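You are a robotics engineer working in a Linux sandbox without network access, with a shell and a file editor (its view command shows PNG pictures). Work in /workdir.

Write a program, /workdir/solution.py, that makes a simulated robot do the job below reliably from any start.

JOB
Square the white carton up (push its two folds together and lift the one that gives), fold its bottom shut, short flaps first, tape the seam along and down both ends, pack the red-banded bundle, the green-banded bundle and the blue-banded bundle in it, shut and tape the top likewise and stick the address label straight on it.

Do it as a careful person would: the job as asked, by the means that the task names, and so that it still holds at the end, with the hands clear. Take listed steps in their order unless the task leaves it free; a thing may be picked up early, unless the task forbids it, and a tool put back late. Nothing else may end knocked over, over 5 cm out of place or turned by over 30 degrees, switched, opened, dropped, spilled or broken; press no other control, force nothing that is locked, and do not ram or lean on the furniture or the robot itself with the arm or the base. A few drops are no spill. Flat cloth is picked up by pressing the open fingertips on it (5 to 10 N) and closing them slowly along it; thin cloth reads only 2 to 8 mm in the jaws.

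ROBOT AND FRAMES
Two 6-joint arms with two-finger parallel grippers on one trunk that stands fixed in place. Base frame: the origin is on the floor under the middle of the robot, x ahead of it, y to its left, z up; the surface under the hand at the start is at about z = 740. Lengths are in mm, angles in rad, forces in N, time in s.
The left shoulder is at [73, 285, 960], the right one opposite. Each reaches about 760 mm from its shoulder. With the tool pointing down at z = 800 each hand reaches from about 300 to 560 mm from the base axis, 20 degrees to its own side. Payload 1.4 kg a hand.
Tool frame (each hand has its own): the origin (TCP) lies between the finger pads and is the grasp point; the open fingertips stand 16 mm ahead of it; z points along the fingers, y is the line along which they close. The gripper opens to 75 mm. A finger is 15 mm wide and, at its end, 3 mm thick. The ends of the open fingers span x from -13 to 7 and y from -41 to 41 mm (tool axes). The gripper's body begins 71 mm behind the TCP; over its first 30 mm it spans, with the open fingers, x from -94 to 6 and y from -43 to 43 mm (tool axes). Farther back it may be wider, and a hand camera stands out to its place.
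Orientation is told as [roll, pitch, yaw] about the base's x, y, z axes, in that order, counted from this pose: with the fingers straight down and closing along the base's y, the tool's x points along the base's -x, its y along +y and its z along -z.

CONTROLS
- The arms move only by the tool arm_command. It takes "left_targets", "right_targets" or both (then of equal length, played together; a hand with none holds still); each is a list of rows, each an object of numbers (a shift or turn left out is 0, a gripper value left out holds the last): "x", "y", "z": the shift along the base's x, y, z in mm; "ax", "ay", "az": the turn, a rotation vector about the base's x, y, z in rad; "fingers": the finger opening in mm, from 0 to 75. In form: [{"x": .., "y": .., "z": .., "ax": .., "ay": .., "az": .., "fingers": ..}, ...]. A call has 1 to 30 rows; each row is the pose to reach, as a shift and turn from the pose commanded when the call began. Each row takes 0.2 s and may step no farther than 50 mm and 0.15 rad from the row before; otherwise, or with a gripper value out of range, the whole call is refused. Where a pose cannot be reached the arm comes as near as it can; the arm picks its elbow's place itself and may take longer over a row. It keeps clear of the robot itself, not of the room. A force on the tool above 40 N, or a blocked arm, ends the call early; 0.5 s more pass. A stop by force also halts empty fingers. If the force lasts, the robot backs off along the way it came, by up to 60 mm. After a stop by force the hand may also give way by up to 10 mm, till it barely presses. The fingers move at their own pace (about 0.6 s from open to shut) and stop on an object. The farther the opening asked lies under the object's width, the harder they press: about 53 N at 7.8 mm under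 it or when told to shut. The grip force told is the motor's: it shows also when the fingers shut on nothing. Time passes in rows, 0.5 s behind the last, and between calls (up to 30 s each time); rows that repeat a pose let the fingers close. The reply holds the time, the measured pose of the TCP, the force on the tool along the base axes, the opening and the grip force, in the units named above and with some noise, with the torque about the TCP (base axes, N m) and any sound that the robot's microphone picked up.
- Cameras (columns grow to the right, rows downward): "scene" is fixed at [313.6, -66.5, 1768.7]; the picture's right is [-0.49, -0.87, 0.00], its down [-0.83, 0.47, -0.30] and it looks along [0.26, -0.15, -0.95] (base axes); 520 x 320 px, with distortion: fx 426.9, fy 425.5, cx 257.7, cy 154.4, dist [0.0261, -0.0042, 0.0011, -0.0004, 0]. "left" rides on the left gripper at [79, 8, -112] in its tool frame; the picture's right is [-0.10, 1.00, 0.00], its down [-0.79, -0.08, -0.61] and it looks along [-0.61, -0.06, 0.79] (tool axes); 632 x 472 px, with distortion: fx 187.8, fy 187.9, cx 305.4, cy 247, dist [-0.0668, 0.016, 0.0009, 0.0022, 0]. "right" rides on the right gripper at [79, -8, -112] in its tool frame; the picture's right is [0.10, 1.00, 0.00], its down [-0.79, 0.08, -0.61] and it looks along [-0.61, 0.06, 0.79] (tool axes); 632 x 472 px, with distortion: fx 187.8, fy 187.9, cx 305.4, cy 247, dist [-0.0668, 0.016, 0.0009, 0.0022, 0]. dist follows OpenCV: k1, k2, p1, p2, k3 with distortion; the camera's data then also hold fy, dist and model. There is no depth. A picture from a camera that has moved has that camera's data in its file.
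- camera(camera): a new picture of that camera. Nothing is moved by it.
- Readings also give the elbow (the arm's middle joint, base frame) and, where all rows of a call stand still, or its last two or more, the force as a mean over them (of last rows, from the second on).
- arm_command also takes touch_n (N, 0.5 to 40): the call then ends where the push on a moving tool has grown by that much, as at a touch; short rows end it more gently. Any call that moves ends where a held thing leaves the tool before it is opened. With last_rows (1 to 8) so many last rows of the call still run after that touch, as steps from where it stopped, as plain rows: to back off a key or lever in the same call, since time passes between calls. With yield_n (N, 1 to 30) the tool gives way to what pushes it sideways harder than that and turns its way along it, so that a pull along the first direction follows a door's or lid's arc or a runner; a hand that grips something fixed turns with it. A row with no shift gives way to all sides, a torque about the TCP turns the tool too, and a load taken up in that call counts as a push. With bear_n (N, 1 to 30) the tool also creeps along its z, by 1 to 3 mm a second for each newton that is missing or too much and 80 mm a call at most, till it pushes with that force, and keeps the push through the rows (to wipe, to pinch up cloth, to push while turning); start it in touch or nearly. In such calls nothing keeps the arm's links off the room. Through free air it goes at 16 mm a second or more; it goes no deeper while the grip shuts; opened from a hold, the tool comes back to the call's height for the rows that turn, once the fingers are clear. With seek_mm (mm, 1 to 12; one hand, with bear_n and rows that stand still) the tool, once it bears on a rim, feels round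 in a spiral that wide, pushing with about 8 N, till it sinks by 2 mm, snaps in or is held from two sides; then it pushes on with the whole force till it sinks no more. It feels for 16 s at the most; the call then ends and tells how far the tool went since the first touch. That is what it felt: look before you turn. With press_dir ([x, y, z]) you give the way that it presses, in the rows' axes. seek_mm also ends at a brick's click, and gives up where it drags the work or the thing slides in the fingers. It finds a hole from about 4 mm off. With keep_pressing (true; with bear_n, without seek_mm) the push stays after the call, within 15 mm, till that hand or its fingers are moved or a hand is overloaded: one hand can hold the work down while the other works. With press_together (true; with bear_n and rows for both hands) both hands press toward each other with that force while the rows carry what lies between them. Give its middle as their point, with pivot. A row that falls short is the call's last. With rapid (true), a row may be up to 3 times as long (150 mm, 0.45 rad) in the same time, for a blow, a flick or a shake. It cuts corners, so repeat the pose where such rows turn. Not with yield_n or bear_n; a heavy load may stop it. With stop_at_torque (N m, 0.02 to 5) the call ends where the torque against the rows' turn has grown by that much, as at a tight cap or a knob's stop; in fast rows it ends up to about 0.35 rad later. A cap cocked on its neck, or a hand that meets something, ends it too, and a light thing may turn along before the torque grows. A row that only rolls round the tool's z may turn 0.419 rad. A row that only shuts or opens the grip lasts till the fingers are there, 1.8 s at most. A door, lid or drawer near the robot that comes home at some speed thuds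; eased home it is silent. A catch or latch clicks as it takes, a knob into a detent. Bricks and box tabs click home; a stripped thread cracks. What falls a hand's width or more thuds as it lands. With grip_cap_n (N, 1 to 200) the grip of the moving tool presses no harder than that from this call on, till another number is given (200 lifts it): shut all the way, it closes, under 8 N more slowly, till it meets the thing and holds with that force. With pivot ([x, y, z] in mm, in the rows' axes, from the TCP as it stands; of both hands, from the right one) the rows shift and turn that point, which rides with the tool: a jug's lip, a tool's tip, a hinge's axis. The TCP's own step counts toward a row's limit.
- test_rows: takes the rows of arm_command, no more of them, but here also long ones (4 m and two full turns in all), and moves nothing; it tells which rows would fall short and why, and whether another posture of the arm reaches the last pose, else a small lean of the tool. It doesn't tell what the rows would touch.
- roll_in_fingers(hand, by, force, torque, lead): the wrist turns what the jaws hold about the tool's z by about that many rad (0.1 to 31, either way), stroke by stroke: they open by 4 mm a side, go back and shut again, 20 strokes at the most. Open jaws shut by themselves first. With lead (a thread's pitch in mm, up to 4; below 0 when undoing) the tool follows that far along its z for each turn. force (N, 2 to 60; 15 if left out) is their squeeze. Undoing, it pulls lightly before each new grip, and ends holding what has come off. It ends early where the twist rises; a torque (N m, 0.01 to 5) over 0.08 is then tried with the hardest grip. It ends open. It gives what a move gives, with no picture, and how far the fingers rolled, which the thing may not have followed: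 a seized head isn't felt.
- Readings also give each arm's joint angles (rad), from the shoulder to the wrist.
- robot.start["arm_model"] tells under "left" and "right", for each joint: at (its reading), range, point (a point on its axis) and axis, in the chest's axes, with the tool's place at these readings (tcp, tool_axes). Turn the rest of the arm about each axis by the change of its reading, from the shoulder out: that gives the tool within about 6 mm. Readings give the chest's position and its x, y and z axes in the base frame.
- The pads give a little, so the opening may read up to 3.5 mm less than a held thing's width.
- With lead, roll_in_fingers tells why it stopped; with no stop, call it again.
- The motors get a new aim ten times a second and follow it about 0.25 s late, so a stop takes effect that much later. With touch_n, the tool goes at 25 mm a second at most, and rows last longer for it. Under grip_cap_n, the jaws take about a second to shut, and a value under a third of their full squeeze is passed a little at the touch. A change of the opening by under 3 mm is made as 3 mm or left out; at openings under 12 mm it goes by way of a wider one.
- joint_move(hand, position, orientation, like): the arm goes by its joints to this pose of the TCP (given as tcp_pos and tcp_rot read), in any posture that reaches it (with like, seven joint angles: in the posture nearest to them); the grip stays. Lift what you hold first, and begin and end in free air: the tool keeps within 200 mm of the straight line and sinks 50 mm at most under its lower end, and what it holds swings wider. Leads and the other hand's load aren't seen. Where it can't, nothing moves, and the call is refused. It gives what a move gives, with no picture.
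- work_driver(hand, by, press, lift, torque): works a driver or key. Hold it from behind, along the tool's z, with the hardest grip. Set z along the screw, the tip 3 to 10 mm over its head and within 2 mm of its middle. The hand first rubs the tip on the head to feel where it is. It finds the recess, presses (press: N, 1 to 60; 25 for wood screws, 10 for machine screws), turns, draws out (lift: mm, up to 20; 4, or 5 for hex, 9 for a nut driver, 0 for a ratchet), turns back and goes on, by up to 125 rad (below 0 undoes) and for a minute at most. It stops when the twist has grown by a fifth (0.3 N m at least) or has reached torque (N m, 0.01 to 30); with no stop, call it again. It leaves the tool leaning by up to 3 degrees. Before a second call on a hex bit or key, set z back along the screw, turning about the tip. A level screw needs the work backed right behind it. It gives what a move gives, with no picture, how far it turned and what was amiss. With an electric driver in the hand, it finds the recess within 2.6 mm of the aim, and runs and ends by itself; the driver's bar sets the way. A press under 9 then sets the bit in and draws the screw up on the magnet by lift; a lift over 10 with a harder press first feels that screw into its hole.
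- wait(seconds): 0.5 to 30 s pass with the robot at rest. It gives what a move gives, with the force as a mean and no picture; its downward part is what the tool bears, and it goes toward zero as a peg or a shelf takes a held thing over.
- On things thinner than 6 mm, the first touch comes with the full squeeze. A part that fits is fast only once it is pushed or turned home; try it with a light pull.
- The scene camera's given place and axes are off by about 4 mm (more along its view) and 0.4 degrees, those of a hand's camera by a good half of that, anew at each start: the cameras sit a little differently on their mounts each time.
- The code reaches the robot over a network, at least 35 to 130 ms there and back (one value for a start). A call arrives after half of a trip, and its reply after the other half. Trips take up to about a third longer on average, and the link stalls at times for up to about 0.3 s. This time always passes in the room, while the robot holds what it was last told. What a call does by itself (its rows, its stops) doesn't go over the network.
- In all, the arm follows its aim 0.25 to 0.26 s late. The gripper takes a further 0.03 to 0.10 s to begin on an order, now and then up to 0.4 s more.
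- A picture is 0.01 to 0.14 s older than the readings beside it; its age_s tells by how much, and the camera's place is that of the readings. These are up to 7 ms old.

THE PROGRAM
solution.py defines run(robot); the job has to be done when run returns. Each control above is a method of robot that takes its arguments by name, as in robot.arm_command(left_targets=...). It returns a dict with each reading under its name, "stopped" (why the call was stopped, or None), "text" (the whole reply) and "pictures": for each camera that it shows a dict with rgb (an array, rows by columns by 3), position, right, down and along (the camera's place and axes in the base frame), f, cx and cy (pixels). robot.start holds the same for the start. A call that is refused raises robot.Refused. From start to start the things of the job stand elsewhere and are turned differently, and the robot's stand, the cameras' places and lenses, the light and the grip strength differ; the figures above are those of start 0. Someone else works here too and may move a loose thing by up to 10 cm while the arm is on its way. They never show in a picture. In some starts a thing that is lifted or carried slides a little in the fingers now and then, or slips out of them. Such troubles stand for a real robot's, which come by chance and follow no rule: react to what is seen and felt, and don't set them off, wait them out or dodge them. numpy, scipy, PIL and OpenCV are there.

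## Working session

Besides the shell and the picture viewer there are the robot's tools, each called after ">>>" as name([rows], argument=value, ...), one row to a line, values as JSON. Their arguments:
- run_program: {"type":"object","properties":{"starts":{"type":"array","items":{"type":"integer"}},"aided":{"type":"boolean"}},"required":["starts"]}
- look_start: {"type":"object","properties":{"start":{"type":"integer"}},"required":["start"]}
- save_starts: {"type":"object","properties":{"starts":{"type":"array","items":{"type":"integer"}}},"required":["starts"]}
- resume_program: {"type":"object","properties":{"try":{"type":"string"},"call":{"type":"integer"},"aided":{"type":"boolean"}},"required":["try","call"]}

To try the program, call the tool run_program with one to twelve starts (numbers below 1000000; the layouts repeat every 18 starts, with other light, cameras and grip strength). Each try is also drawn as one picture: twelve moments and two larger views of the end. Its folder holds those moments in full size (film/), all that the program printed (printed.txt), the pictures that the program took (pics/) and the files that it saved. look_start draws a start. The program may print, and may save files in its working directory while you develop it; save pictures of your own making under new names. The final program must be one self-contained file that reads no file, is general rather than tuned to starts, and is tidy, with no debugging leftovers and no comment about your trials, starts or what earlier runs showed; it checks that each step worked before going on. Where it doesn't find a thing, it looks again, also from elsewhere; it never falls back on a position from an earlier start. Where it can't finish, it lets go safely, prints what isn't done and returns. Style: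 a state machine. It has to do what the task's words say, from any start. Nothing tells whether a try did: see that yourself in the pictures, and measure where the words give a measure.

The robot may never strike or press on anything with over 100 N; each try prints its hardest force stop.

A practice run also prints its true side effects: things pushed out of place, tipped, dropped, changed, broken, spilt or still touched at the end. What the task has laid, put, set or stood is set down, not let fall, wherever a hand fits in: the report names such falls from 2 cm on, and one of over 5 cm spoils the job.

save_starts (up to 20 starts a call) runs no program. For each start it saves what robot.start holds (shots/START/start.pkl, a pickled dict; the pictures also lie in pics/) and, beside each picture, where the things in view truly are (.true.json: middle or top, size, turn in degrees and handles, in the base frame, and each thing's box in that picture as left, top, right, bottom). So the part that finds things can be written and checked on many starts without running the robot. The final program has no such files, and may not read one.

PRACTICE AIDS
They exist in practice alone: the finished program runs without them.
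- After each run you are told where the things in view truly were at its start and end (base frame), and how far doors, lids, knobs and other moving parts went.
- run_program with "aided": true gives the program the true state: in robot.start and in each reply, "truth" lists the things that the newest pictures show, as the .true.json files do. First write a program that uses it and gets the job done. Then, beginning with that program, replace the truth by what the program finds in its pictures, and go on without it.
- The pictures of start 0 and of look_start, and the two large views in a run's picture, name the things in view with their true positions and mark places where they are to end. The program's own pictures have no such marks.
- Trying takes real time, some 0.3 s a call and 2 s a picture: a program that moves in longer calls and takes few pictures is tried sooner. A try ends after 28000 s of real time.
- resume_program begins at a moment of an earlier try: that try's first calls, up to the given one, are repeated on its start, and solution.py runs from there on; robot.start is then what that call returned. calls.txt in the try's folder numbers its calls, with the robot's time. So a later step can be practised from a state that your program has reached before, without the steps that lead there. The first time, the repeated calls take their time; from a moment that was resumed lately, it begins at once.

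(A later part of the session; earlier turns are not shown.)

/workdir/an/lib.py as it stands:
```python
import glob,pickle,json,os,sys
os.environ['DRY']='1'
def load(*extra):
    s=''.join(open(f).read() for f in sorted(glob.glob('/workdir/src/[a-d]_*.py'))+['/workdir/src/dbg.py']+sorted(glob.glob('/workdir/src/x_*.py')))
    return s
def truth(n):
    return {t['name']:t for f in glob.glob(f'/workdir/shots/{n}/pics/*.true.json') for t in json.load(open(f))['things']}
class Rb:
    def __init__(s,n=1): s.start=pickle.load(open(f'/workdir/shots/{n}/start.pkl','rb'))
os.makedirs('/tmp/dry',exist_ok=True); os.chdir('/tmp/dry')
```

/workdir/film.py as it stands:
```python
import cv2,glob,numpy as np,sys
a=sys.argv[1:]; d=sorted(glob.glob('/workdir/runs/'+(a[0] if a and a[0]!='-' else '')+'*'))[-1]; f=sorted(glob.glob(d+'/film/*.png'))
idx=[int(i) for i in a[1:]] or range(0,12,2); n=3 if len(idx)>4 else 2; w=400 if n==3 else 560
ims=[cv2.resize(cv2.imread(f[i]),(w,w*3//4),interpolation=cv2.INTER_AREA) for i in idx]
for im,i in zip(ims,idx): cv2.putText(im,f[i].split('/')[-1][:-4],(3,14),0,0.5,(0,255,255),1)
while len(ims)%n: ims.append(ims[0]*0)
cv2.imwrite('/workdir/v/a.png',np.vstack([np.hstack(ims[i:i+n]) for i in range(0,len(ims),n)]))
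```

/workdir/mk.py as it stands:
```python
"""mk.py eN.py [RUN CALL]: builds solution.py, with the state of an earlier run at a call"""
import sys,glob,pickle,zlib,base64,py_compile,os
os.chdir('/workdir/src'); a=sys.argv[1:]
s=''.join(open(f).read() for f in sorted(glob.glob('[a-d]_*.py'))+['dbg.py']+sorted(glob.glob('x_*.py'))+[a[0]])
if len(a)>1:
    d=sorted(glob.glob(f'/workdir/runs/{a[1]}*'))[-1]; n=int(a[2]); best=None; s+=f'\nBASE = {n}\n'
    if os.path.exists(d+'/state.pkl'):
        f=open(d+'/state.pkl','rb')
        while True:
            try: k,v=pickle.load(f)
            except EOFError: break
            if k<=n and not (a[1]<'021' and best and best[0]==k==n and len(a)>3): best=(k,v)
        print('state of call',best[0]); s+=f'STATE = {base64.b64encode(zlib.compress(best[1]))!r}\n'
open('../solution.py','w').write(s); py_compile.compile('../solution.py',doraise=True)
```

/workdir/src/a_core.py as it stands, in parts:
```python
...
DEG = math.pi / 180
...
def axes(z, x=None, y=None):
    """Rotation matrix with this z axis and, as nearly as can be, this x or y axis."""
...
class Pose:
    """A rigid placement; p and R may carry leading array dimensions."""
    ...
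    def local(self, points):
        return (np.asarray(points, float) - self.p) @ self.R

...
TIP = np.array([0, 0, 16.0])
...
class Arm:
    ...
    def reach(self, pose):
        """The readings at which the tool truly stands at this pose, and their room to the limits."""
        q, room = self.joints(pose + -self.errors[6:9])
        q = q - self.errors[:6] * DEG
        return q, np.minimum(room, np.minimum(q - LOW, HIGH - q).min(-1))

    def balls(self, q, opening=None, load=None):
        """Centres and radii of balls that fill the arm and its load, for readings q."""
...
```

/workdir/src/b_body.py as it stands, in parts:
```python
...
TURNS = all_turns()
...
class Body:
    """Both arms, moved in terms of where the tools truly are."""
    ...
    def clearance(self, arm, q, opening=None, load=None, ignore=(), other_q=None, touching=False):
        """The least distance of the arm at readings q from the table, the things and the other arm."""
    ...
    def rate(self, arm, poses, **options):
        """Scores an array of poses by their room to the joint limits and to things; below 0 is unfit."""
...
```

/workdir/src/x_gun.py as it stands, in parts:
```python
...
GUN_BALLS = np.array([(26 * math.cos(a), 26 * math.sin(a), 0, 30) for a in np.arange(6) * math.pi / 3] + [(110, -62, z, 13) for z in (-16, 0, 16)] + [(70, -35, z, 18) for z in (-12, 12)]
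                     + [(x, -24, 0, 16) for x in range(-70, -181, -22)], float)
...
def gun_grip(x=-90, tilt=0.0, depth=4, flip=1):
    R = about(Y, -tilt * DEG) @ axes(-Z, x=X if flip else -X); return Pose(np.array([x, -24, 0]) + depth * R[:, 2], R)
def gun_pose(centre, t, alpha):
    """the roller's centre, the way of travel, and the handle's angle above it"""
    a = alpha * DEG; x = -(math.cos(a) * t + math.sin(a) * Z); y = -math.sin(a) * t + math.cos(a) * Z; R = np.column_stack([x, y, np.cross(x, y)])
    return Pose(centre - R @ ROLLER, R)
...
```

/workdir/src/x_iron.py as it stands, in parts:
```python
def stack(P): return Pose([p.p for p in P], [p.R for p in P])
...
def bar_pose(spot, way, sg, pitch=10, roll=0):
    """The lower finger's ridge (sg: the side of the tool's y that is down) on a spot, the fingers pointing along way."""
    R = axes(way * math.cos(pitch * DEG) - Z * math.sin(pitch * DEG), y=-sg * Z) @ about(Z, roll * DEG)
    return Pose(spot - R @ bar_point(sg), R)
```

```bash
cd /workdir; for n in 27 31 32 30 33 39 40 42 46 47 48 21 20; do echo "#### e$n"; cat src/e$n.py; done
```

```text
#### e27
def run(robot):
    b = Body(robot); restore(b); L, R = b.left, b.right
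    C = true_flat(); true_things(b); x, y = C.R[:, 0], C.R[:, 1]; b.things['carton'] = block(C, (-185, -127, 0), (185, 127, 12))
    O = (0, .1, .2, .3)
    PL = best(b, L, [tip_pose(C, (-187.6, 0, 1.3 + 7 * l), (math.tan(25 * DEG), l, -1), y=-X) for l in O], cost=np.array(O), opening=0, ignore=('carton',))
    PR = edge_pose(C, 1, 34 * DEG)
    b.travel(R, PR + 12 * x + 25 * Z, 64); b.travel(L, PL + -6 * x + 18 * Z, 0)
    CL = look_flat(b, L, C); CR = look_flat(b, R, C); PL = CL @ C.inverse() @ PL; PR = CR @ C.inverse() @ PR
    b.follow({L: [Step(PL + -5 * x, -5 * Z)], R: [Step(PR + 6 * x, -5 * Z)]}, 25)
    for F, dn, up in ((6, 3, 0), (12, 3, 0), (18, 3, 0), (18, 0, 4), (18, 0, 12), (18, 0, 24)):
        b.follow({L: [Step(PL, F * x - 3 * Z)], R: [Step(PR + up * Z, -F * x - dn * Z, point=EDGE)]}, 30); print(F, up, wall())
        if up == 0 and F < 18: PL = Pose(L.true_pose().p, PL.R); PR = Pose(R.true_pose().p, PR.R)
        if norm(L.true_pose().p - PL.p) > 25: return
    if wall() < 6: return
    t0 = 2 * DEG
    def arc(t, F, N=0):
        u = math.cos(t) * x + math.sin(t) * Z; d = unit(150 * u + 220 * x)
        r = PR + 150 * (u - math.cos(t0) * x - math.sin(t0) * Z)
        Rl = about(y, -0.2 * t) @ PL.R; l = Pose(PL.at(TIP) - Rl @ TIP, Rl)
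        return {L: [Step(l, F * d[0:2] @ np.eye(3)[:2] - 3 * Z)], R: [Step(r, -F * d - N * Z, point=EDGE)]}
    for t, F, N in ((25, 10, 0), (35, 6, 0), (50, 4, 0), (70, 4, 0), (90, 3, 2), (95, 1, 6), (90, 1, 12)):
        b.follow(arc(t * DEG, F, N), 40)
    b.move(L, L.true_pose() + -25 * x + 25 * Z); K = show_box(b); hold = R.aim
    A = (0, 15, 30, 50, 75); P = fold_poses(b, L, K, 'left', -1, A, 62, (0, 25))
    b.travel(L, P[0][0] + 12 * P[0][1].R[:, 2], 0)
    for phi, (p, f) in zip(A, P):
        d = unit((hold.pose.at(EDGE) - p.at(TIP)) * [1, 1, 0]); F = d * min(phi / 25, 1) * 300 / 62 / max(0.7, -d @ f.R[:, 2])
        b.follow({L: [Step(p, F)], R: [Step(hold.pose, hold.push - 0.5 * F, point=EDGE)]}, 50); K2 = show_box(b, phi); brief(b, L, K2.pose @ flap_frame('left', -1, K2.angles['left', -1]))
    b.follow({L: [Step(P[3][0] + 10 * P[3][1].R[:, 2]), Step(P[2][0] + 15 * P[2][1].R[:, 2])], R: [hold]}, 60); show_box(b)
    b.move(R, R.true_pose(), speed=30); b.shift(R, 30 * Z + 20 * x, speed=50); show_box(b, 'free'); snap(b, L); print(' ' * 2500)
#### e31
def run(robot):
    b = Body(robot); restore(b); L, R = b.left, b.right
    K = show_box(b); x = K.pose.R[:, 0]; b.move(L, L.true_pose() + -25 * x + 25 * Z); K = show_box(b)
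    b.travel(L, Pose([330, 150, 1000], READ_UPRIGHT)); K = show_box(b); brief(b, R, K.pose, EDGE)
    t0 = math.pi / 2 - K.skew; P = R.true_pose()
    def arc(t, N): return Step(P + 150 * ((math.cos(t * DEG) - math.cos(t0)) * x + (math.sin(t * DEG) - math.sin(t0)) * Z), -N * Z, point=EDGE)
    for t, N in ((100, 6), (110, 3), (120, 2), (135, 2), (135, 2), (120, 1), (105, 1), (95, 0)):
        b.follow({R: [arc(t, N)]}, 50); K = show_box(b, t); brief(b, R, K.pose, EDGE)
    b.shift(R, 30 * Z + 20 * x, speed=50); show_box(b, 'free')
    for t in (3, 10, 30, 30): b.note(robot.wait(seconds=t)); snap(b, L); show_box(b, f'wait {t}')
    print(' ' * 2500)
#### e32
def run(robot):
    b = Body(robot); restore(b); L, R = b.left, b.right
    K = show_box(b); x = K.pose.R[:, 0]; print(R.q)
    t0 = math.pi / 2 - K.skew; P = R.true_pose(); E = P.at(EDGE)
    def arc(t, N, lean=0):
        Rm = about(Z, lean * DEG) @ P.R
        return Step(Pose(E + 150 * ((math.cos(t * DEG) - math.cos(t0)) * x + (math.sin(t * DEG) - math.sin(t0)) * Z) - Rm @ EDGE, Rm), -N * Z, point=EDGE)
    for l in (-12, 12): print(l, R.reach(arc(140, 0, l).pose))
    l = max((-12, 12), key=lambda l: R.reach(arc(140, 0, l).pose)[1])
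    for t, N, le in ((130, 2, l / 2), (140, 2, l), (120, 1, l / 2), (105, 1, 0), (95, 0, 0)):
        b.follow({R: [arc(t, N, le)]}, 50); K = show_box(b, t); brief(b, R, K.pose, EDGE)
    b.shift(R, 30 * Z + 20 * x, speed=50); show_box(b, 'free')
    for t in (3, 10, 30, 30): b.note(robot.wait(seconds=t)); snap(b, R); show_box(b, f'wait {t}')
    print(' ' * 2500)
#### e30
def run(robot):
    b = Body(robot); restore(b); L, R = b.left, b.right; true_things(b)
    K = show_box(b); K.pose = level(K.pose); b.travel(R, Pose([330, -420, 1000], READ_UPRIGHT))
    spots = [(x, y, a) for a in range(-60, 0, 6) for x, y in ((450, -150), (470, -110), (440, -110))]
    arm, g, goal = plan_hold(b, K, [('left', -1)], [s2(*s) for s in spots], [L]); take(b, K, arm, g)
    K = bring(b, K, arm, g, goal); K.pose = level(K.pose)
    arm, g, goal = plan_hold(b, K, [('front', -1), ('back', -1)], [s2(440, -160, -72)], [L]); take(b, K, arm, g)
    K = bring(b, K, arm, g, goal); K.pose = level(K.pose); K.skew = 0; put(b, K)
    P = fold_pair(b, K, SHORT, -1, (0, 15, 30, 45, 60, 75, 90, 105, 120, 135))
    b.follow({a: [Step(P[a][k][0] + 8 * P[a][k][1].R[:, 2]) for k in (-1, -3, -4, -5, -6)] for a in b.arms}, 80); show_box(b)
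    b.follow({a: [Step(a.aim.pose + 40 * Z)] for a in b.arms}, 80); show_box(b)
    for t in (20,): b.note(robot.wait(seconds=t)); snap(b, L); show_box(b, f'wait {t}')
    print(' ' * 2500)
#### e33
def run(robot):
    b = Body(robot); restore(b); L, R = b.left, b.right
    K = show_box(b); K.pose = level(K.pose)
    K = pinch_fold(b, K, 'right', -1, [R, L]); K.pose = level(K.pose); home(b, R); home(b, L)
    P = push_pair(b, K, SHORT, -1, (22, 33, 44, 55, 66, 78, 90, 105, 120, 135, 145))
    for a in b.arms: a.trim *= 0
    b.follow({a: [Step(P[a][k][0] + 8 * P[a][k][1].R[:, 2]) for k in (-1, -3, -4, -5, -6, -7)] for a in b.arms}, 80); show_box(b)
    b.follow({a: [Step(a.aim.pose + 40 * Z)] for a in b.arms}, 80); show_box(b)
    print(' ' * 2500)
#### e39
def run(robot):
    b = Body(robot); restore(b); L, R = b.left, b.right
    K = show_box(b); K.pose = level(K.pose); home(b, L); home(b, R)
    K = crease(b, K, R, 'right', -1); K.pose = level(K.pose); home(b, R)
    K = pinch_fold(b, K, 'back', -1, [L, R], top=75); K.pose = level(K.pose); home(b, L); home(b, R); snap(b, L); show_box(b)
    print(' ' * 2500)
#### e40
def run(robot):
    b = Body(robot); restore(b); L, R = b.left, b.right
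    K = show_box(b); K.pose = level(K.pose)
    K = carry_fold(b, K, L, 'front', -1, s2(462, -132, -38)); K.pose = level(K.pose); home(b, L)
    G = true_gun(); g = gun_grip(-85, 15); P = G @ g; pt = g.local(ROLLER)
    b.travel(R, P + 70 * Z, 70); b.settle(R); b.things.pop('red tape gun'); b.move(R, P, speed=50); b.settle(R); b.grip(R, 0); print('o', R.opening)
    R.load = np.c_[g.local(GUN_BALLS[:, :3]), GUN_BALLS[:, 3]]; R.weight = (4.0, g.local([0, -8, 0])); b.shift(R, 60 * Z, speed=60)
    t = -K.pose.R[:, 0]; c = K.pose.p + 53.5 * Z; F = Pose(c, axes(Z, x=t))
    def at(s, h, a): return gun_pose(c + s * t + h * Z, t, a) @ g
    b.travel(R, at(-160, -40, 80)); brief(b, R, F, pt); gun_truth(b)
    Rm = axes(-Z * math.cos(0.78) - t * math.sin(0.78), x=t)
    def hold(h, o, f): return Step(Pose(c + 45 * t + h * Z - Rm @ EDGE, Rm), -f * Z, o, EDGE)
    b.travel(L, hold(75, 75, 0).pose, 75); b.settle(L)
    for x in ((45, 75, 0), (25, 70, 6), (10, 55, 11), (0, 44, 14), (0, 44, 17)):
        b.follow({L: [hold(*x)]}, 50); show_box(b, x); brief(b, L, F, EDGE)
    snap(b, L, 'l0'); print(' ' * 2500)
#### e42
def run(robot):
    b = Body(robot); restore(b); L, R = b.left, b.right
    K = show_box(b); K.pose = level(K.pose); g = gun_grip(-85, 15); pt = g.local(ROLLER)
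    t = -K.pose.R[:, 0]; c = K.pose.p + 53.5 * Z; F = Pose(c, axes(Z, x=t)); y = F.R[:, 1]
    drop(b, K); print([[round(float(b.rate(L, stack([bar_pose(c + 85 * t + h * Z, -t, sg)]))[0]), 2) for h in (0, 75)] for sg in (1, -1)], L.reach(bar_pose(c + 85 * t, -t, 1)), L.reach(bar_pose(c + 85 * t, -t, -1))); put(b, K)
    sg = 1
    def hold(h, f): return Step(bar_pose(c + 85 * t + h * Z, -t, sg), -f * Z, 75, bar_point(sg))
    b.travel(L, hold(85, 0).pose, 75); b.settle(L); snap(b, L, 'l0')
    for x in ((60, 1), (45, 4), (30, 7), (15, 10), (0, 12), (0, 16)):
        b.follow({L: [hold(*x)]}, 50); show_box(b, x); brief(b, L, F, bar_point(sg))
    snap(b, L, 'l1'); snap(b, R, 'r1'); print(' ' * 2500)
#### e46
def run(robot):
    b = Body(robot); restore(b); L, R = b.left, b.right
    K = show_box(b); K.pose = level(K.pose); g = gun_grip(-85, 15); pt = g.local(ROLLER)
    t = -K.pose.R[:, 0]; c = K.pose.p + 50 * Z + 13 * t; F = Pose(c, axes(Z, x=t)); y = F.R[:, 1]
    def go(s, h, a, ft, fz):
        b.follow({R: [Step(gun_pose(c + s * t + h * Z, t, a) @ g, ft * t - fz * Z, point=pt)]}, 50); K = true_box(b); print((s, h, a, ft, fz), np.round(F.local(K.pose.p)), end=''); brief(b, R, F, pt)
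    go(-135, -45, 85, 0, 0); b.settle(R)
    for k, x in enumerate([(-125.5, -45, 85, 3, 0), (-125.5, -45, 85, 6.5, 0), (-125.5, -45, 85, 6.5, 0), (-125.5, -25, 85, 5, -1), (-125.5, -3, 85, 4, -1), (-125.5, 14, 85, 0, -1), (-108, 14, 80, 0, 0), (-105, 12.5, 80, 0, 5), (-70, 12.5, 80, 1, 5), (-30, 12.5, 80, 1, 5)]):
        go(*x)
        if k in (5, 9): snap(b, L, f'l{k}')
    b.move(L, L.aim.pose, speed=60); b.shift(L, 70 * Z + 20 * t); show_box(b); snap(b, L, 'l10'); b.note(robot.wait(seconds=10)); snap(b, L, 'l11'); show_box(b)
    print(' ' * 2500)
#### e47
def run(robot):
    b = Body(robot); restore(b); L, R = b.left, b.right
    K = show_box(b); K.pose = level(K.pose); g = gun_grip(-85, 15); pt = g.local(ROLLER)
    t = -K.pose.R[:, 0]; c = K.pose.p + 52 * Z + 13 * t; F = Pose(c, axes(Z, x=t)); y = F.R[:, 1]
    def G(s, h, a): return gun_pose(c + s * t + h * Z, t, a) @ g
    def go(s, h, a, ft, fz):
        b.follow({R: [Step(G(s, h, a), ft * t - fz * Z, point=pt)]}, 50); K = true_box(b); print((s, h, a, ft, fz), np.round(F.local(K.pose.p)), end=''); brief(b, R, F, pt)
    drop(b, K); print([(a, [round(float(b.rate(R, stack([G(125, h, a)]), ignore=('arm',))[0]), 2) for h in (0, -50)]) for a in range(0, 60, 10)]); put(b, K)
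    A = 30; path = [(-30, 12.5, 80), (20, 12.5, 65), (70, 12.5, 50), (113, 12.5, 40), (126, 0, A), (126, -50, A), (150, -50, 55)]
    qs = [R.reach(G(*x))[0] for x in path]; opts = []
    for s in (-40, 0, 40):
        spot = K.pose.p + 54 * Z + s * t - 55 * y; P = Pose(spot - TURNS @ TIP, TURNS); r = b.rate(L, P, opening=0, touching=True, ignore=('arm',)); ok = np.flatnonzero(r > 0.3)
        q = L.reach(P[ok])[0]; r = np.minimum(r[ok], np.min([b.clearance(L, q, opening=0, ignore=('carton',), touching=True, other_q=o) for o in qs], 0) / 25); opts.append((r.max(), s, P[ok][int(r.argmax())]))
    r, s, P = max(opts, key=lambda o: o[0]); print([round(o[0], 2) for o in opts], P.R[:, 2] @ F.R, P.R[:, 0] @ F.R)
    b.travel(L, P + 25 * Z, 0); b.settle(L); b.move(L, P, push=-12 * Z, speed=60); brief(b, L, F)
    for k, x in enumerate([(20, 12.5, 65, 0, 5), (70, 12.5, 50, 0, 5), (85, 12.5, 45, 0, 3), (130, 14, A, 0, 0), (132, -30, A, 0, 0), (122, -30, A, -3, 0), (122, -30, A, -5.5, 0), (122, -52, A, -5.5, 1), (122, -52, 45, -4, 0), (122, -52, 58, -4, 0), (122, -62, 58, -3, 1), (150, -62, 58, 0, 0), (180, -40, 58, 0, 0)]):
        print(k, BASE + b.calls + 1, end=' '); go(*x)
        if k in (4, 7, 8, 9, 10, 12): snap(b, L, f'l{k}')
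    print(' ' * 2500)
#### e48
def run(robot):
    b = Body(robot); restore(b); L, R = b.left, b.right
    K = show_box(b); K.pose = level(K.pose); g = gun_grip(-85, 15); pt = g.local(ROLLER)
    t = -K.pose.R[:, 0]; c = K.pose.p + 47.5 * Z + 8 * t; F = Pose(c, axes(Z, x=t)); y = F.R[:, 1]
    def G(s, h, a): return gun_pose(c + s * t + h * Z, t, a) @ g
    def go(s, h, a, ft, fz):
        b.follow({R: [Step(G(s, h, a), ft * t - fz * Z, point=pt)]}, 40); print((s, h, a, ft, fz), end=''); brief(b, R, F, pt)
    A = 18
    for k, x in enumerate([(113, 13, A, 0, 0), (130, 10, A, 0, 0), (131, -8, A, 0, 0), (131, -22, A, 0, 0), (125.5, -22, A, -2.5, 0), (125.5, -22, A, -5.5, 0), (125.5, -48, A, -5.5, 1), (125.5, -48, A + 8, -5, 0), (125.5, -48, A + 16, -5, 0), (150, -48, A + 16, 0, 0)]):
        print(k, BASE + b.calls + 1, end=' '); go(*x)
        if k >= 1: snap(b, L, f'l{k:02}')
    print(' ' * 2500)
#### e21
EDGE = np.array([7.0, 0, 16])
def edge_pose(C, side, tilt, lean=0.0, gap=0.0):
    z = np.array([-side * math.tan(tilt), lean, -1]); R = C.R @ axes(z, x=-side * X)
    return Pose(C.at([side * (185 + gap), 0, 15 * math.sin(tilt) + 3 * abs(lean)]) - R @ EDGE, R)
def run(robot):
    b = Body(robot); restore(b); L, R = b.left, b.right
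    true_things(b); G = b.things['green-banded bundle'].pose; N = flat_pose(610, 118, yaw_of(G), G.p[2])
    O = [tip_pose(G, (0, 0, -8), (t, l, -1), y=sg * Y) for t in (0, .3, .6, -.3, -.6) for l in (0, .2, -.2) for sg in (1, -1)]
    r = np.minimum(*[b.rate(L, Pose([(M @ p).p + 20 * Z for p in O], [(M @ p).R for p in O]), touching=True, ignore=('green', 'carton')) for M in (Pose(), N @ G.inverse())]); P = O[int(r.argmax())]; print(r.max())
    b.travel(L, P + 45 * Z, 75); b.move(L, P, speed=60); b.grip(L, 49); b.shift(L, 15 * Z); b.move(L, N @ G.inverse() @ P + 15 * Z); b.shift(L, -15 * Z, speed=50); b.grip(L, 75); b.shift(L, 50 * Z); snap(b, L)
    C = true_flat(); true_things(b); x, y = C.R[:, 0], C.R[:, 1]; print(C.p, yaw_of(C) / DEG); b.things['carton'] = block(C, (-185, -127, 0), (185, 127, 12))
    O = (0, .1, .2, .3, .4)
    PL = best(b, L, [edge_pose(C, -1, 11 * DEG, l) for l in O], cost=np.array(O), opening=0, ignore=('carton', 'green')); why(b, L, PL, opening=0)
    PR = best(b, R, [edge_pose(C, 1, 34 * DEG, l) for l in O], cost=np.array(O), opening=0, ignore=('carton',)); why(b, R, PR, opening=0)
    b.travel(R, PR + 12 * x + 25 * Z, 0); b.travel(L, PL + -6 * x + 18 * Z, 0)
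    CL = look_flat(b, L, C, 'l0'); CR = look_flat(b, R, C, 'r0'); PL = CL @ C.inverse() @ PL; PR = CR @ C.inverse() @ PR
    MEMO.update(C=C, CL=CL, CR=CR, PL=PL, PR=PR)
    b.follow({L: [Step(PL + -5 * x, -5 * Z)], R: [Step(PR + 6 * x, -5 * Z)]}, 25); st(b, L, CL, 'down', keys=(), point=EDGE); st(b, R, CR, point=EDGE)
    if CL.local(L.true_pose().at(EDGE))[2] > 9: return
    for F, dn, up in ((6, 3, 0), (12, 3, 0), (18, 3, 0), (18, 0, 2), (18, 0, 6), (22, 0, 12), (22, 0, 24)):
        b.follow({L: [Step(PL, F * x - 3 * Z, point=EDGE)], R: [Step(PR + up * Z, -F * x - dn * Z, point=EDGE)]}, 30); st(b, L, CL, f'{F},{up}', keys=(), point=EDGE); st(b, R, CR, point=EDGE); print(TRUTH['white carton left wall']['now'])
        if up == 0 and F > 6: PL = Pose(L.true_pose().p, PL.R); PR = Pose(R.true_pose().p, PR.R)
        if TRUTH['white carton left wall']['now'] > 8 or norm(L.true_pose().p - PL.p) > 25: break
    snap(b, L, 'l1'); snap(b, R, 'r1'); print(' ' * 2500)
#### e20
def drag(b, arm, G, over=1.25):
    C = true_flat()
    P = best(b, arm, [tip_pose(C, (-5, 10, 11), (0, 0, -1), y=sg * X) for sg in (1, -1)], opening=75, ignore=('carton',))
    b.travel(arm, P + 30 * Z, 75, ignore=('carton',)); b.move(arm, P, speed=50); b.move(arm, P, push=-8 * Z, speed=50)
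    G = flat_pose(G.p[0], G.p[1], yaw_of(C) + over * wrap(yaw_of(G) - yaw_of(C)) + np.sign(wrap(yaw_of(G) - yaw_of(C))) * 4 * DEG)
    P2 = G @ C.inverse() @ P; d = unit(P2.p - P.p)
    b.move(arm, P2, push=-8 * Z + 2 * d, speed=60); b.move(arm, arm.true_pose()); b.shift(arm, 60 * Z); snap(b, b.other(arm))
def run(robot):
    b = Body(robot); restore(b); L, R = b.left, b.right
    drag(b, R, flat_pose(438, -172, -102 * DEG))
    C = true_flat(); true_things(b); x, y = C.R[:, 0], C.R[:, 1]; print(C.p, yaw_of(C) / DEG); b.things['carton'] = block(C, (-185, -127, 0), (185, 127, 12))
    t = math.tan(30 * DEG)
    O = [(l, sg) for l in (0, .1, .2, .3) for sg in (1, -1)]
    PL = best(b, L, [tip_pose(C, (-187.6, 0, 1.5 + 5 * l), (t, l, -1), y=sg * X) for l, sg in O], cost=np.array([l for l, _ in O]), opening=0, ignore=('carton',)); why(b, L, PL, opening=0)
    PR = best(b, R, [tip_pose(C, (189.6, 0, 3), (0, 0, -1), y=sg * X) for sg in (1, -1)], opening=0, ignore=('carton',)); why(b, R, PR, opening=0)
    b.travel(R, PR + 12 * x + 25 * Z, 0); b.travel(L, PL + -10 * x + 18 * Z, 0)
    CL = look_flat(b, L, C, 'l0'); CR = look_flat(b, R, C, 'r0'); PL = CL @ C.inverse() @ PL; PR = CR @ C.inverse() @ PR
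    MEMO.update(C=C, CL=CL, CR=CR, PL=PL, PR=PR)
    b.follow({L: [Step(PL + -6 * x + 2 * Z)], R: [Step(PR + 8 * x)]}, 40)
    b.move(L, PL + -4 * x, push=-2 * Z, speed=20); st(b, L, CL, 'down')
    b.move(R, PR + -6 * x, push=-1 * x, speed=20); st(b, R, CR, 'in')
    squeeze(b)
def squeeze(b):
    L, R = b.left, b.right; CL, CR = MEMO['CL'], MEMO['CR']; x = CL.R[:, 0]
    PL, PR = L.true_pose(), R.true_pose()
    for F, up in ((5, 0), (10, 0), (10, 3), (10, 6), (14, 6), (14, 12), (18, 12), (18, 20)):
        b.follow({L: [Step(PL, F * x - 2 * Z)], R: [Step(PR + up * Z, -F * x + 0.5 * Z)]}, 30); st(b, L, CL, f'{F},{up}', keys=()); st(b, R, CR); print(TRUTH['white carton left wall']['now'])
        if TRUTH['white carton left wall']['now'] > 8: break
    snap(b, L, 'l1'); snap(b, R, 'r1'); print(' ' * 2500)
```

```bash
cd /workdir; cat > an/work.py <<'EOF'
exec(open('/workdir/an/lib.py').read()); exec(load())
b=Body(Rb(1)); L,R=b.left,b.right
top=float(sys.argv[1]); gx=float(sys.argv[2]); tilt=float(sys.argv[3])
g=gun_grip(gx,tilt); load_=np.c_[g.local(GUN_BALLS[:,:3]),GUN_BALLS[:,3]]
R.fingers=22
def heel(spot,way,tilt=47):
    a=tilt*DEG; Rm=axes(way*math.sin(a)-Z*math.cos(a),x=Z); return Pose(spot-Rm@np.array([-13,0,16.]),Rm)
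down=TURNS[TURNS[:,2,2]<-0.35]
def test(cx,cy,ty):
    t=np.array([math.cos(ty*DEG),math.sin(ty*DEG),0]); y=np.cross(Z,t); c=np.array([cx,cy,top])
    G=stack([gun_pose(c+s*t+h*Z,t,a)@g for s,h,a in [(-135,-45,85),(-125,14,85),(-30,12.5,70),(70,12.5,45),(113,13,18),(126,-45,18),(126,-45,34),(150,-45,34)]])
    r=b.rate(R,G,load=load_,ignore=('arm',)); q=R.reach(G)[0]
    if r.min()<0: return 'r' if r[:4].min()<0 else 's'
    R.load=load_
    bar=max(min(b.rate(L,stack([bar_pose(c+85*t+h*Z+k*y,-t,sg) for h,k in ((85,75),(85,-75),(0,0))]),ignore=('arm',),opening=75).min(),
        min(b.rate(L,stack([bar_pose(c+85*t,-t,sg)]),other_q=o,opening=75)[0] for o in q[:3])) for sg in (1,-1))
    best=-9
    for s in (0,45,85):
        for k in (-55,0,55):
            P=Pose(c+s*t+k*y-down@TIP,down); ql,room=L.reach(P); ok=room>0.08
            if ok.any():
                ql=ql[ok]; cen,rad=L.balls(ql,0); 
                m=np.min([b.clearance(L,ql,opening=0,other_q=o) for o in q[5:7]],0)/20
                best=max(best,m.max())
    R.load=np.zeros((0,4))
    H=b.rate(R,stack([heel(c+s*t+h*Z,t,a) for s,h,a in ((-50,85,57),(60,0,47))]),ignore=('arm',),opening=0).min()
    if bar<0: return 'b'
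    if best<0: return 'p'
    return ('H' if H>0 else '#') if min(best,bar,r.min())>0.4 else ('h' if H>0 else '+')
xs=range(380,601,30); ts=(90,100,110,120,130,140)
print('x', list(xs)); print('      '+''.join(f'{t:<10}' for t in ts))
for cy in range(0,-401,-50):
    print(f'{cy:5} '+'  '.join(''.join(test(cx,cy,ty) for cx in xs) for ty in ts),flush=True)
EOF
(python3 an/work.py 847 -85 15 > /tmp/w1 &  python3 an/work.py 920 -85 15 > /tmp/w2; wait); cat /tmp/w1 /tmp/w2; (python3 an/work.py 847 -140 15 > /tmp/w1 &  python3 an/work.py 847 -85 35 > /tmp/w2; wait); cat /tmp/w1 /tmp/w2
```

```text
x [380, 410, 440, 470, 500, 530, 560, 590]
      90        100       110       120       130       140       
    0 rrrrrrrr  sssssrrr  ssssssss  sssss+++  sssssss+  ssssssss
  -50 ssssrrrr  ssssssss  ssss+++s  sssss+++  sssssss+  ssssssss
 -100 sssssssr  sshh+sss  ssss+++p  sssss+++  sssssss+  ssssssss
 -150 ppppssss  ssh+ppbb  ssss++pp  sssss+++  sssssss+  ssssssss
 -200 ppppbbbs  ssppppbb  ssss++pb  sssssspp  sssssss+  sssssssr
 -250 pppbbbbb  sspppbbb  ssssppbb  sssssspb  sssssss+  sssssssr
 -300 ppbbbbbb  sspbbbbb  ssssbbbb  ssssssbb  ssssssss  ssssssrr
 -350 bbbbbbbb  ssbbbbbb  ssssbbbb  sssssssb  sssssssr  sssssrrr
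 -400 bbbbbbbb  ssbbbbbb  sssssbbb  sssssssr  sssssrrr  rrrrrrrr
x [380, 410, 440, 470, 500, 530, 560, 590]
      90        100       110       120       130       140       
    0 rrrrrrrr  srrrrrrr  sssssssr  pppp+++p  p+++++++  ++++++rr
  -50 rrrrrrrr  ssssssrr  ppp+ppss  ++++++pp  +++++++p  +++++++r
 -100 ssssssrr  pppppsss  +ppppppp  +++++ppp  ++++++pp  +++++++r
 -150 ppppssss  ppppppbb  +++ppppb  ++++pppp  ++++++++  ++++++rr
 -200 ppppbbbs  pppppbbb  ++ppppbb  ++++pppb  +++++++r  ++++++rr
 -250 ppbbbbbb  ppppbbbb  +ppppbbb  ++++ppbb  +++++++r  +++++rrr
 -300 pbbbbbbb  ppbbbbbb  ++ppbbbb  +++++bbb  +++++brr  +sssrrrr
 -350 bbbbbbbb  pbbbbbbb  +pbbbbbb  +++bbbbr  +sssbrrr  bsrrrrrr
 -400 bbbbbbbb  bbbbbbbb  bbbbbbbr  bsbbbrrr  bssrrrrr  rrrrrrrr
x [380, 410, 440, 470, 500, 530, 560, 590]
      90        100       110       120       130       140       
    0 rrrrrrrr  rrrrrrrr  ssssssrr  ssssssss  sssssss+  sssssssr
  -50 rrrrrrrr  sssssrrr  ssssssss  sssss+++  sssssss+  sssssssr
 -100 ssssrrrr  ssssssss  ssssppps  sssss++p  sssssss+  sssssssr
 -150 sssssssr  sppppsss  sssspppp  sssss+pp  sssssss+  sssssssr
 -200 ppppssss  spppppbb  sssspppb  sssssppp  sssssss+  sssssssr
 -250 pppbbbbs  sppppbbb  ssssppbb  sssssppb  sssssssr  ssssssrr
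 -300 ppbbbbbb  sppbbbbb  ssssbbbb  ssssssbb  sssssssr  sssssrrr
 -350 bbbbbbbb  sbbbbbbb  ssssbbbb  ssssssbr  ssssssrr  sssrrrrr
 -400 bbbbbbbb  sbbbbbbb  ssssbbbb  ssssssrr  ssssrrrr  rrrrrrrr
x [380, 410, 440, 470, 500, 530, 560, 590]
      90        100       110       120       130       140       
    0 rrrrrrrr  rrrrrrrr  rrrrrrrr  ssssssrr  ssssssrr  sssssrrr
  -50 rrrrrrrr  rrrrrrrr  sssssrrr  ssssppss  ssssss+r  sssssrrr
 -100 rrrrrrrr  sssrrrrr  ssssssss  ssss+ppp  ssssss+r  sssssrrr
 -150 rsrrrrrr  sssssssr  sspppppp  ssss+ppp  ssssss+r  sssssrrr
 -200 ssssssrr  ssssssss  sspppppb  ssss+ppr  ssssssrr  sssssrrr
 -250 ssssssss  sppppbbb  ssppppbb  ssss+ppr  ssssssrr  ssssrrrr
 -300 spbbbbbs  pppbbbbb  ssppbbbb  ssss+brr  sssssrrr  ssssrrrr
 -350 bbbbbbbb  pbbbbbbb  sspbbbbr  ssssbrrr  ssssrrrr  ssrrrrrr
 -400 bbbbbbbb  bbbbbbbr  ssbbbbrr  ssssrrrr  ssrrrrrr  rrrrrrrr
```

```bash
cd /workdir; cat > an/lay.py <<'EOF'
exec(open('/workdir/an/lib.py').read()); exec(load())
for n in range(18):
    T=truth(n); o=f'{n:2} '
    for k,t in sorted(T.items()):
        if 'carton' in k and 'leaflet' not in k and 'back wall' not in k: continue
        c=t.get('centre',t.get('top'))
        o+=f"{k.split()[0][:5] if 'carton' not in k or 'leaflet' in k else 'C'}({c[0]:.0f},{c[1]:.0f},{t.get('yaw',0):.0f}) "
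    print(o)
print(truth(1).keys())
EOF
python3 an/lay.py
```

```text
 0 addre(766,-201,-109) blue-(647,-138,94) carto(677,-596,-139) green(444,-148,-157) red(223,-677,-36) red-b(694,-12,-123) C(336,-367,0) 
 1 addre(763,-82,-155) blue-(592,-75,-135) carto(647,-493,-129) green(497,-15,33) red(199,-571,-15) red-b(689,39,144) C(359,-346,0) 
 2 addre(667,-33,-127) blue-(599,-282,128) green(546,-172,-129) red(200,-585,-48) red-b(573,25,38) C(245,-368,0) 
 3 addre(632,-172,-129) blue-(519,-120,-28) carto(597,-544,-139) green(372,-62,-128) label(652,-188,-129) red-b(530,49,23) C(287,-446,0) 
 4 addre(689,-204,-125) blue-(559,-253,-47) green(432,-158,-129) red(126,-586,-42) red-b(577,-37,-176) C(278,-465,0) 
 5 addre(679,99,-129) blue-(564,-19,108) carto(606,-317,-119) green(488,94,78) red(110,-450,-22) red-b(563,204,-50) C(223,-170,0) 
 6 addre(590,-110,-135) blue-(508,81,-119) carto(505,-547,-135) green(407,-18,102) label(609,-128,-135) red(30,-548,-35) red-b(506,-210,-76) C(205,-354,0) 
 7 addre(709,-129,-126) blue-(661,-11,154) green(503,47,-130) red(227,-513,-44) red-b(593,129,-144) C(306,-234,0) 
 8 addre(660,-149,-109) blue-(448,-121,-61) carto(509,-487,-126) green(533,-80,131) label(684,-158,-109) red-b(496,60,-149) C(163,-329,0) 
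 9 addre(735,-76,-134) blue-(598,-149,-34) carto(576,-476,-135) green(691,24,-104) red(146,-551,-23) red-b(495,30,66) C(271,-280,0) 
10 addre(645,-217,-109) blue-(544,-158,-145) green(455,-52,50) label(670,-226,-109) red(193,-615,-49) red-b(695,-18,-32) C(271,-400,0) 
11 addre(725,-115,-141) blue-(573,157,-122) green(469,85,31) red-b(682,93,-57) C(261,-213,0) 
12 addre(741,-181,-140) blue-(588,-323,115) green(521,-51,118) red(193,-541,-36) red-b(666,-38,-79) C(282,-335,0) 
13 addre(667,-176,-138) blue-(532,-218,125) carto(522,-499,-136) green(442,-66,-23) red-b(554,-24,110) C(229,-342,0) 
14 addre(590,-110,-135) blue-(453,-84,21) carto(505,-547,-135) green(368,-28,-131) label(609,-128,-135) red(30,-548,-35) red-b(593,50,-37) C(205,-354,0) 
15 addre(626,-145,-135) blue-(527,-207,146) green(403,-64,-131) label(644,-163,-135) red(66,-583,-35) red-b(480,35,9) C(240,-389,0) 
16 addre(680,-128,-164) blue-(483,-145,-157) green(369,-58,-133) red-b(580,-15,122) C(247,-425,0) 
17 addre(773,-175,-120) blue-(632,-246,-13) green(536,-51,14) red-b(671,-99,14) C(319,-425,0) 
dict_keys(['red-banded bundle', 'white carton inside', 'green-banded bundle', 'blue-banded bundle', 'address label', 'white carton left bottom flap', 'white carton front bottom flap', 'white carton left wall', 'white carton back bottom flap', 'white carton back wall', 'white carton left top flap', 'white carton front top flap', 'white carton back top flap', 'red tape gun', 'carton leaflet'])
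```

```bash
cd /workdir; sed -i 's/b.rate(R,G,load=load_,ignore=(.arm.,))/b.rate(R,G,load=load_,ignore=("arm",))/; s/xs=range(380,601,30)/xs=range(380,561,25)/' an/work.py; (python3 an/work.py 847 -90 -25 > /tmp/w1 &  python3 an/work.py 847 -80 -10 > /tmp/w2; wait); cat /tmp/w1 /tmp/w2; python3 - <<'EOF'
exec(open('/workdir/an/lib.py').read())
print(json.dumps(truth(6)['red tape gun'])); print(truth(6)['address label']); print([ (k,v) for k,v in truth(6).items() if 'feeder' in k or 'label ' in k])
EOF
```

```text
x [380, 405, 430, 455, 480, 505, 530, 555]
      90        100       110       120       130       140       
    0 rrrrrrrr  rrrrrrrr  rrrrrrrr  rrrrrrrr  rrrrrrr+  rrrrrrrs
  -50 rrrrrrrr  rrrrrrrr  rrrrrrrr  rrrrrrrr  rrrrrrrr  rrrrrrrr
 -100 rrrrrrrr  rrrrrrrr  rrrrrrrr  rrrrrrrr  rrrrrrrr  rrrrrrrr
 -150 rrrrrrrr  rrrrrrrr  rrrrrrrr  rrrrrrrr  rrrrrrrr  rrrrrrrr
 -200 rrrrrrrr  rrrrrrrr  rrrrrrrr  rrrrrrrr  rrrrrrrr  rrrrrrrr
 -250 rrrrrrrr  rrrrrrrr  rrrrrrrr  rrrrrrrr  rrrrrrrr  rrrrrrrr
 -300 rrrrrrrr  rrrrrrrr  rrrrrrrr  rrrrrrrr  rrrrrrrr  rrrrrrrr
 -350 rrrrrrrr  rrrrrrrr  rrrrrrrr  rrrrrrrr  rrrrrrrr  rrrrrrrr
 -400 rrrrrrrr  rrrrrrrr  rrrrrrrr  rrrrrrrr  rrrrrrrr  rrrrrrrr
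x [380, 405, 430, 455, 480, 505, 530, 555]
      90        100       110       120       130       140       
    0 rrrsssss  rsssssss  sssss+++  ssssss++  sssssss+  ssssssss
  -50 rrrsssss  rsshhh++  sssss+++  ssssss++  ssssssss  ssssssss
 -100 rhrhhhhs  ssshh+++  rssss+++  rsssss++  rsssssss  rsssssss
 -150 rhhhhhbb  rrs+++++  rrsss+++  rrsssss+  rrssssss  rrssssss
 -200 rrrhhbbb  rrr++++b  rrrss+++  rrrsssss  rrrsssss  rrrsssss
 -250 rrr+bbbb  rrrs+bbb  rrrsssss  rrrsssss  rrrsssss  rrrrssss
 -300 rrrbbbbb  rrrssssb  rrrsssss  rrrsssss  rrrrssss  rrrrrrss
 -350 rrrssbbb  rrrsssss  rrrsssss  rrrrssss  rrrrrsss  rrrrrrrr
 -400 rrrssssb  rrrsssss  rrrsssss  rrrrssss  rrrrrrss  rrrrrrrr
{"name": "red tape gun", "centre": [30.0, -548.0, 769.0], "size": [307.0, 125.0, 58.0], "yaw": -35.0, "tilt": 0, "foot_top_z": [740.0, 798.0], "handles": [[-56.0, -509.0, 769.0]]}
{'name': 'address label', 'centre': [590.0, -110.0, 815.0], 'size': [76.0, 114.0, 0.0], 'yaw': -135.0, 'tilt': 0, 'foot_top_z': [814.0, 816.0], 'box': [260, 301, 288, 332]}
[('label feeder', {'name': 'label feeder', 'centre': [609.0, -128.0, 777.0], 'size': [120.0, 118.0, 75.0], 'yaw': -135.0, 'tilt': 0, 'foot_top_z': [740.0, 815.0], 'box': [261, 284, 288, 311]})]
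```

```bash
cd /workdir; python3 film.py 062_start1 0 4 8 11; ls runs/062_start1 runs/062_start1/film | head -40; cat mk.sh; cat dry.py
```

```text
runs/062_start1:
calls.txt
film
film.png
l01.pkl
l01.png
l02.pkl
l02.png
l03.pkl
l03.png
l04.pkl
l04.png
l05.pkl
l05.png
l06.pkl
l06.png
l07.pkl
l07.png
l08.pkl
l08.png
l09.pkl
l09.png
log.pkl
pics
printed.txt
solution.py
state.pkl

runs/062_start1/film:
00_480s.png
01_480s.png
02_480s.png
03_480s.png
04_480s.png
05_480s.png
06_503s.png
07_503s.png
08_503s.png
09_503s.png
10_503s.png
#!/bin/bash
python3 /workdir/mk.py "$@"
"""dry.py RUN CALL | shots/N : runs solution.py on an ideal kinematic robot, to catch slips in the code"""
import sys,glob,pickle,os,runpy,numpy as np
from scipy.spatial.transform import Rotation as Rot
def log(d):
    out=[]; f=open(d+'/log.pkl','rb')
    while True:
        try: out.append(pickle.load(f))
        except EOFError: return out
U=np.diag([-1.,1,-1])
class Mock:
    class Refused(Exception): pass
    def __init__(s,start):
        s.start=start; s.r=dict(start); s.r['stopped']=None; s.r['text']=''; s.pics=pickle.load(open('/workdir/shots/1/start.pkl','rb'))
        s.P={h:(np.array(start[h+'_tcp_pos'],float),Rot.from_euler('xyz',start[h+'_tcp_rot']).as_matrix()@U) for h in('left','right')}
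    def arm_command(s,left_targets=None,right_targets=None,**kw):
        for h,T in(('left',left_targets),('right',right_targets)):
            if not T: continue
            assert len(T)<=30; p0,R0=s.P[h]; pl,Rl=p0,R0
            for t in T:
                p=p0+[t.get(k,0) for k in 'xyz']; R=Rot.from_rotvec([t.get(k,0) for k in('ax','ay','az')]).as_matrix()@R0
                assert np.linalg.norm(p-pl)<=50 and Rot.from_matrix(R@Rl.T).magnitude()<=.15,('step',np.linalg.norm(p-pl),Rot.from_matrix(R@Rl.T).magnitude()); pl,Rl=p,R
                if 'fingers' in t: s.r[h+'_opening']=t['fingers']
            s.P[h]=(p,R); s.r[h+'_tcp_pos']=list(p); s.r[h+'_tcp_rot']=list(Rot.from_matrix(R@U).as_euler('xyz'))
        return dict(s.r)
    def wait(s,seconds): return dict(s.r)
    def test_rows(s,**k): return dict(text='')
    def camera(s,camera):
        pic=dict(s.pics['pictures'][camera])
        if camera!='scene':
            p0=np.array(s.pics[camera+'_tcp_pos']); R0=Rot.from_euler('xyz',s.pics[camera+'_tcp_rot']).as_matrix()@U; p,R=s.P[camera]
            pic['position']=p+R@R0.T@(pic['position']-p0)
            for k in('right','down','along'): pic[k]=R@R0.T@pic[k]
        return {**s.r,'pictures':{camera:pic}}
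if __name__=='__main__':
    a=sys.argv[1]
    if a.startswith('shots'):
        import json
        st=pickle.load(open(a+'/start.pkl','rb')); st['truth']=[t for f in glob.glob(a+'/pics/*.true.json') for t in json.load(open(f))['things']]
    else:
        d=sorted(glob.glob(f'/workdir/runs/{a}*'))[-1]; L=log(d); import re; m=re.findall(r'^BASE = (\d+)',open(d+'/solution.py').read(),re.M); n=int(sys.argv[2])-(int(m[-1]) if m else 0); st={}; T={}
        for l in L[:n+1]:
            st.update(l); T={k:v for k,v in T.items() if 'white carton' not in k or not l.get('truth')}; T.update({t['name']:t for t in l.get('truth') or []})
        st['truth']=list(T.values())
    os.environ['DRY']='1'; os.makedirs('/tmp/dry',exist_ok=True); os.chdir('/tmp/dry'); os.system('rm -f /tmp/dry/*')
    runpy.run_path('/workdir/solution.py')['run'](Mock(st))
```

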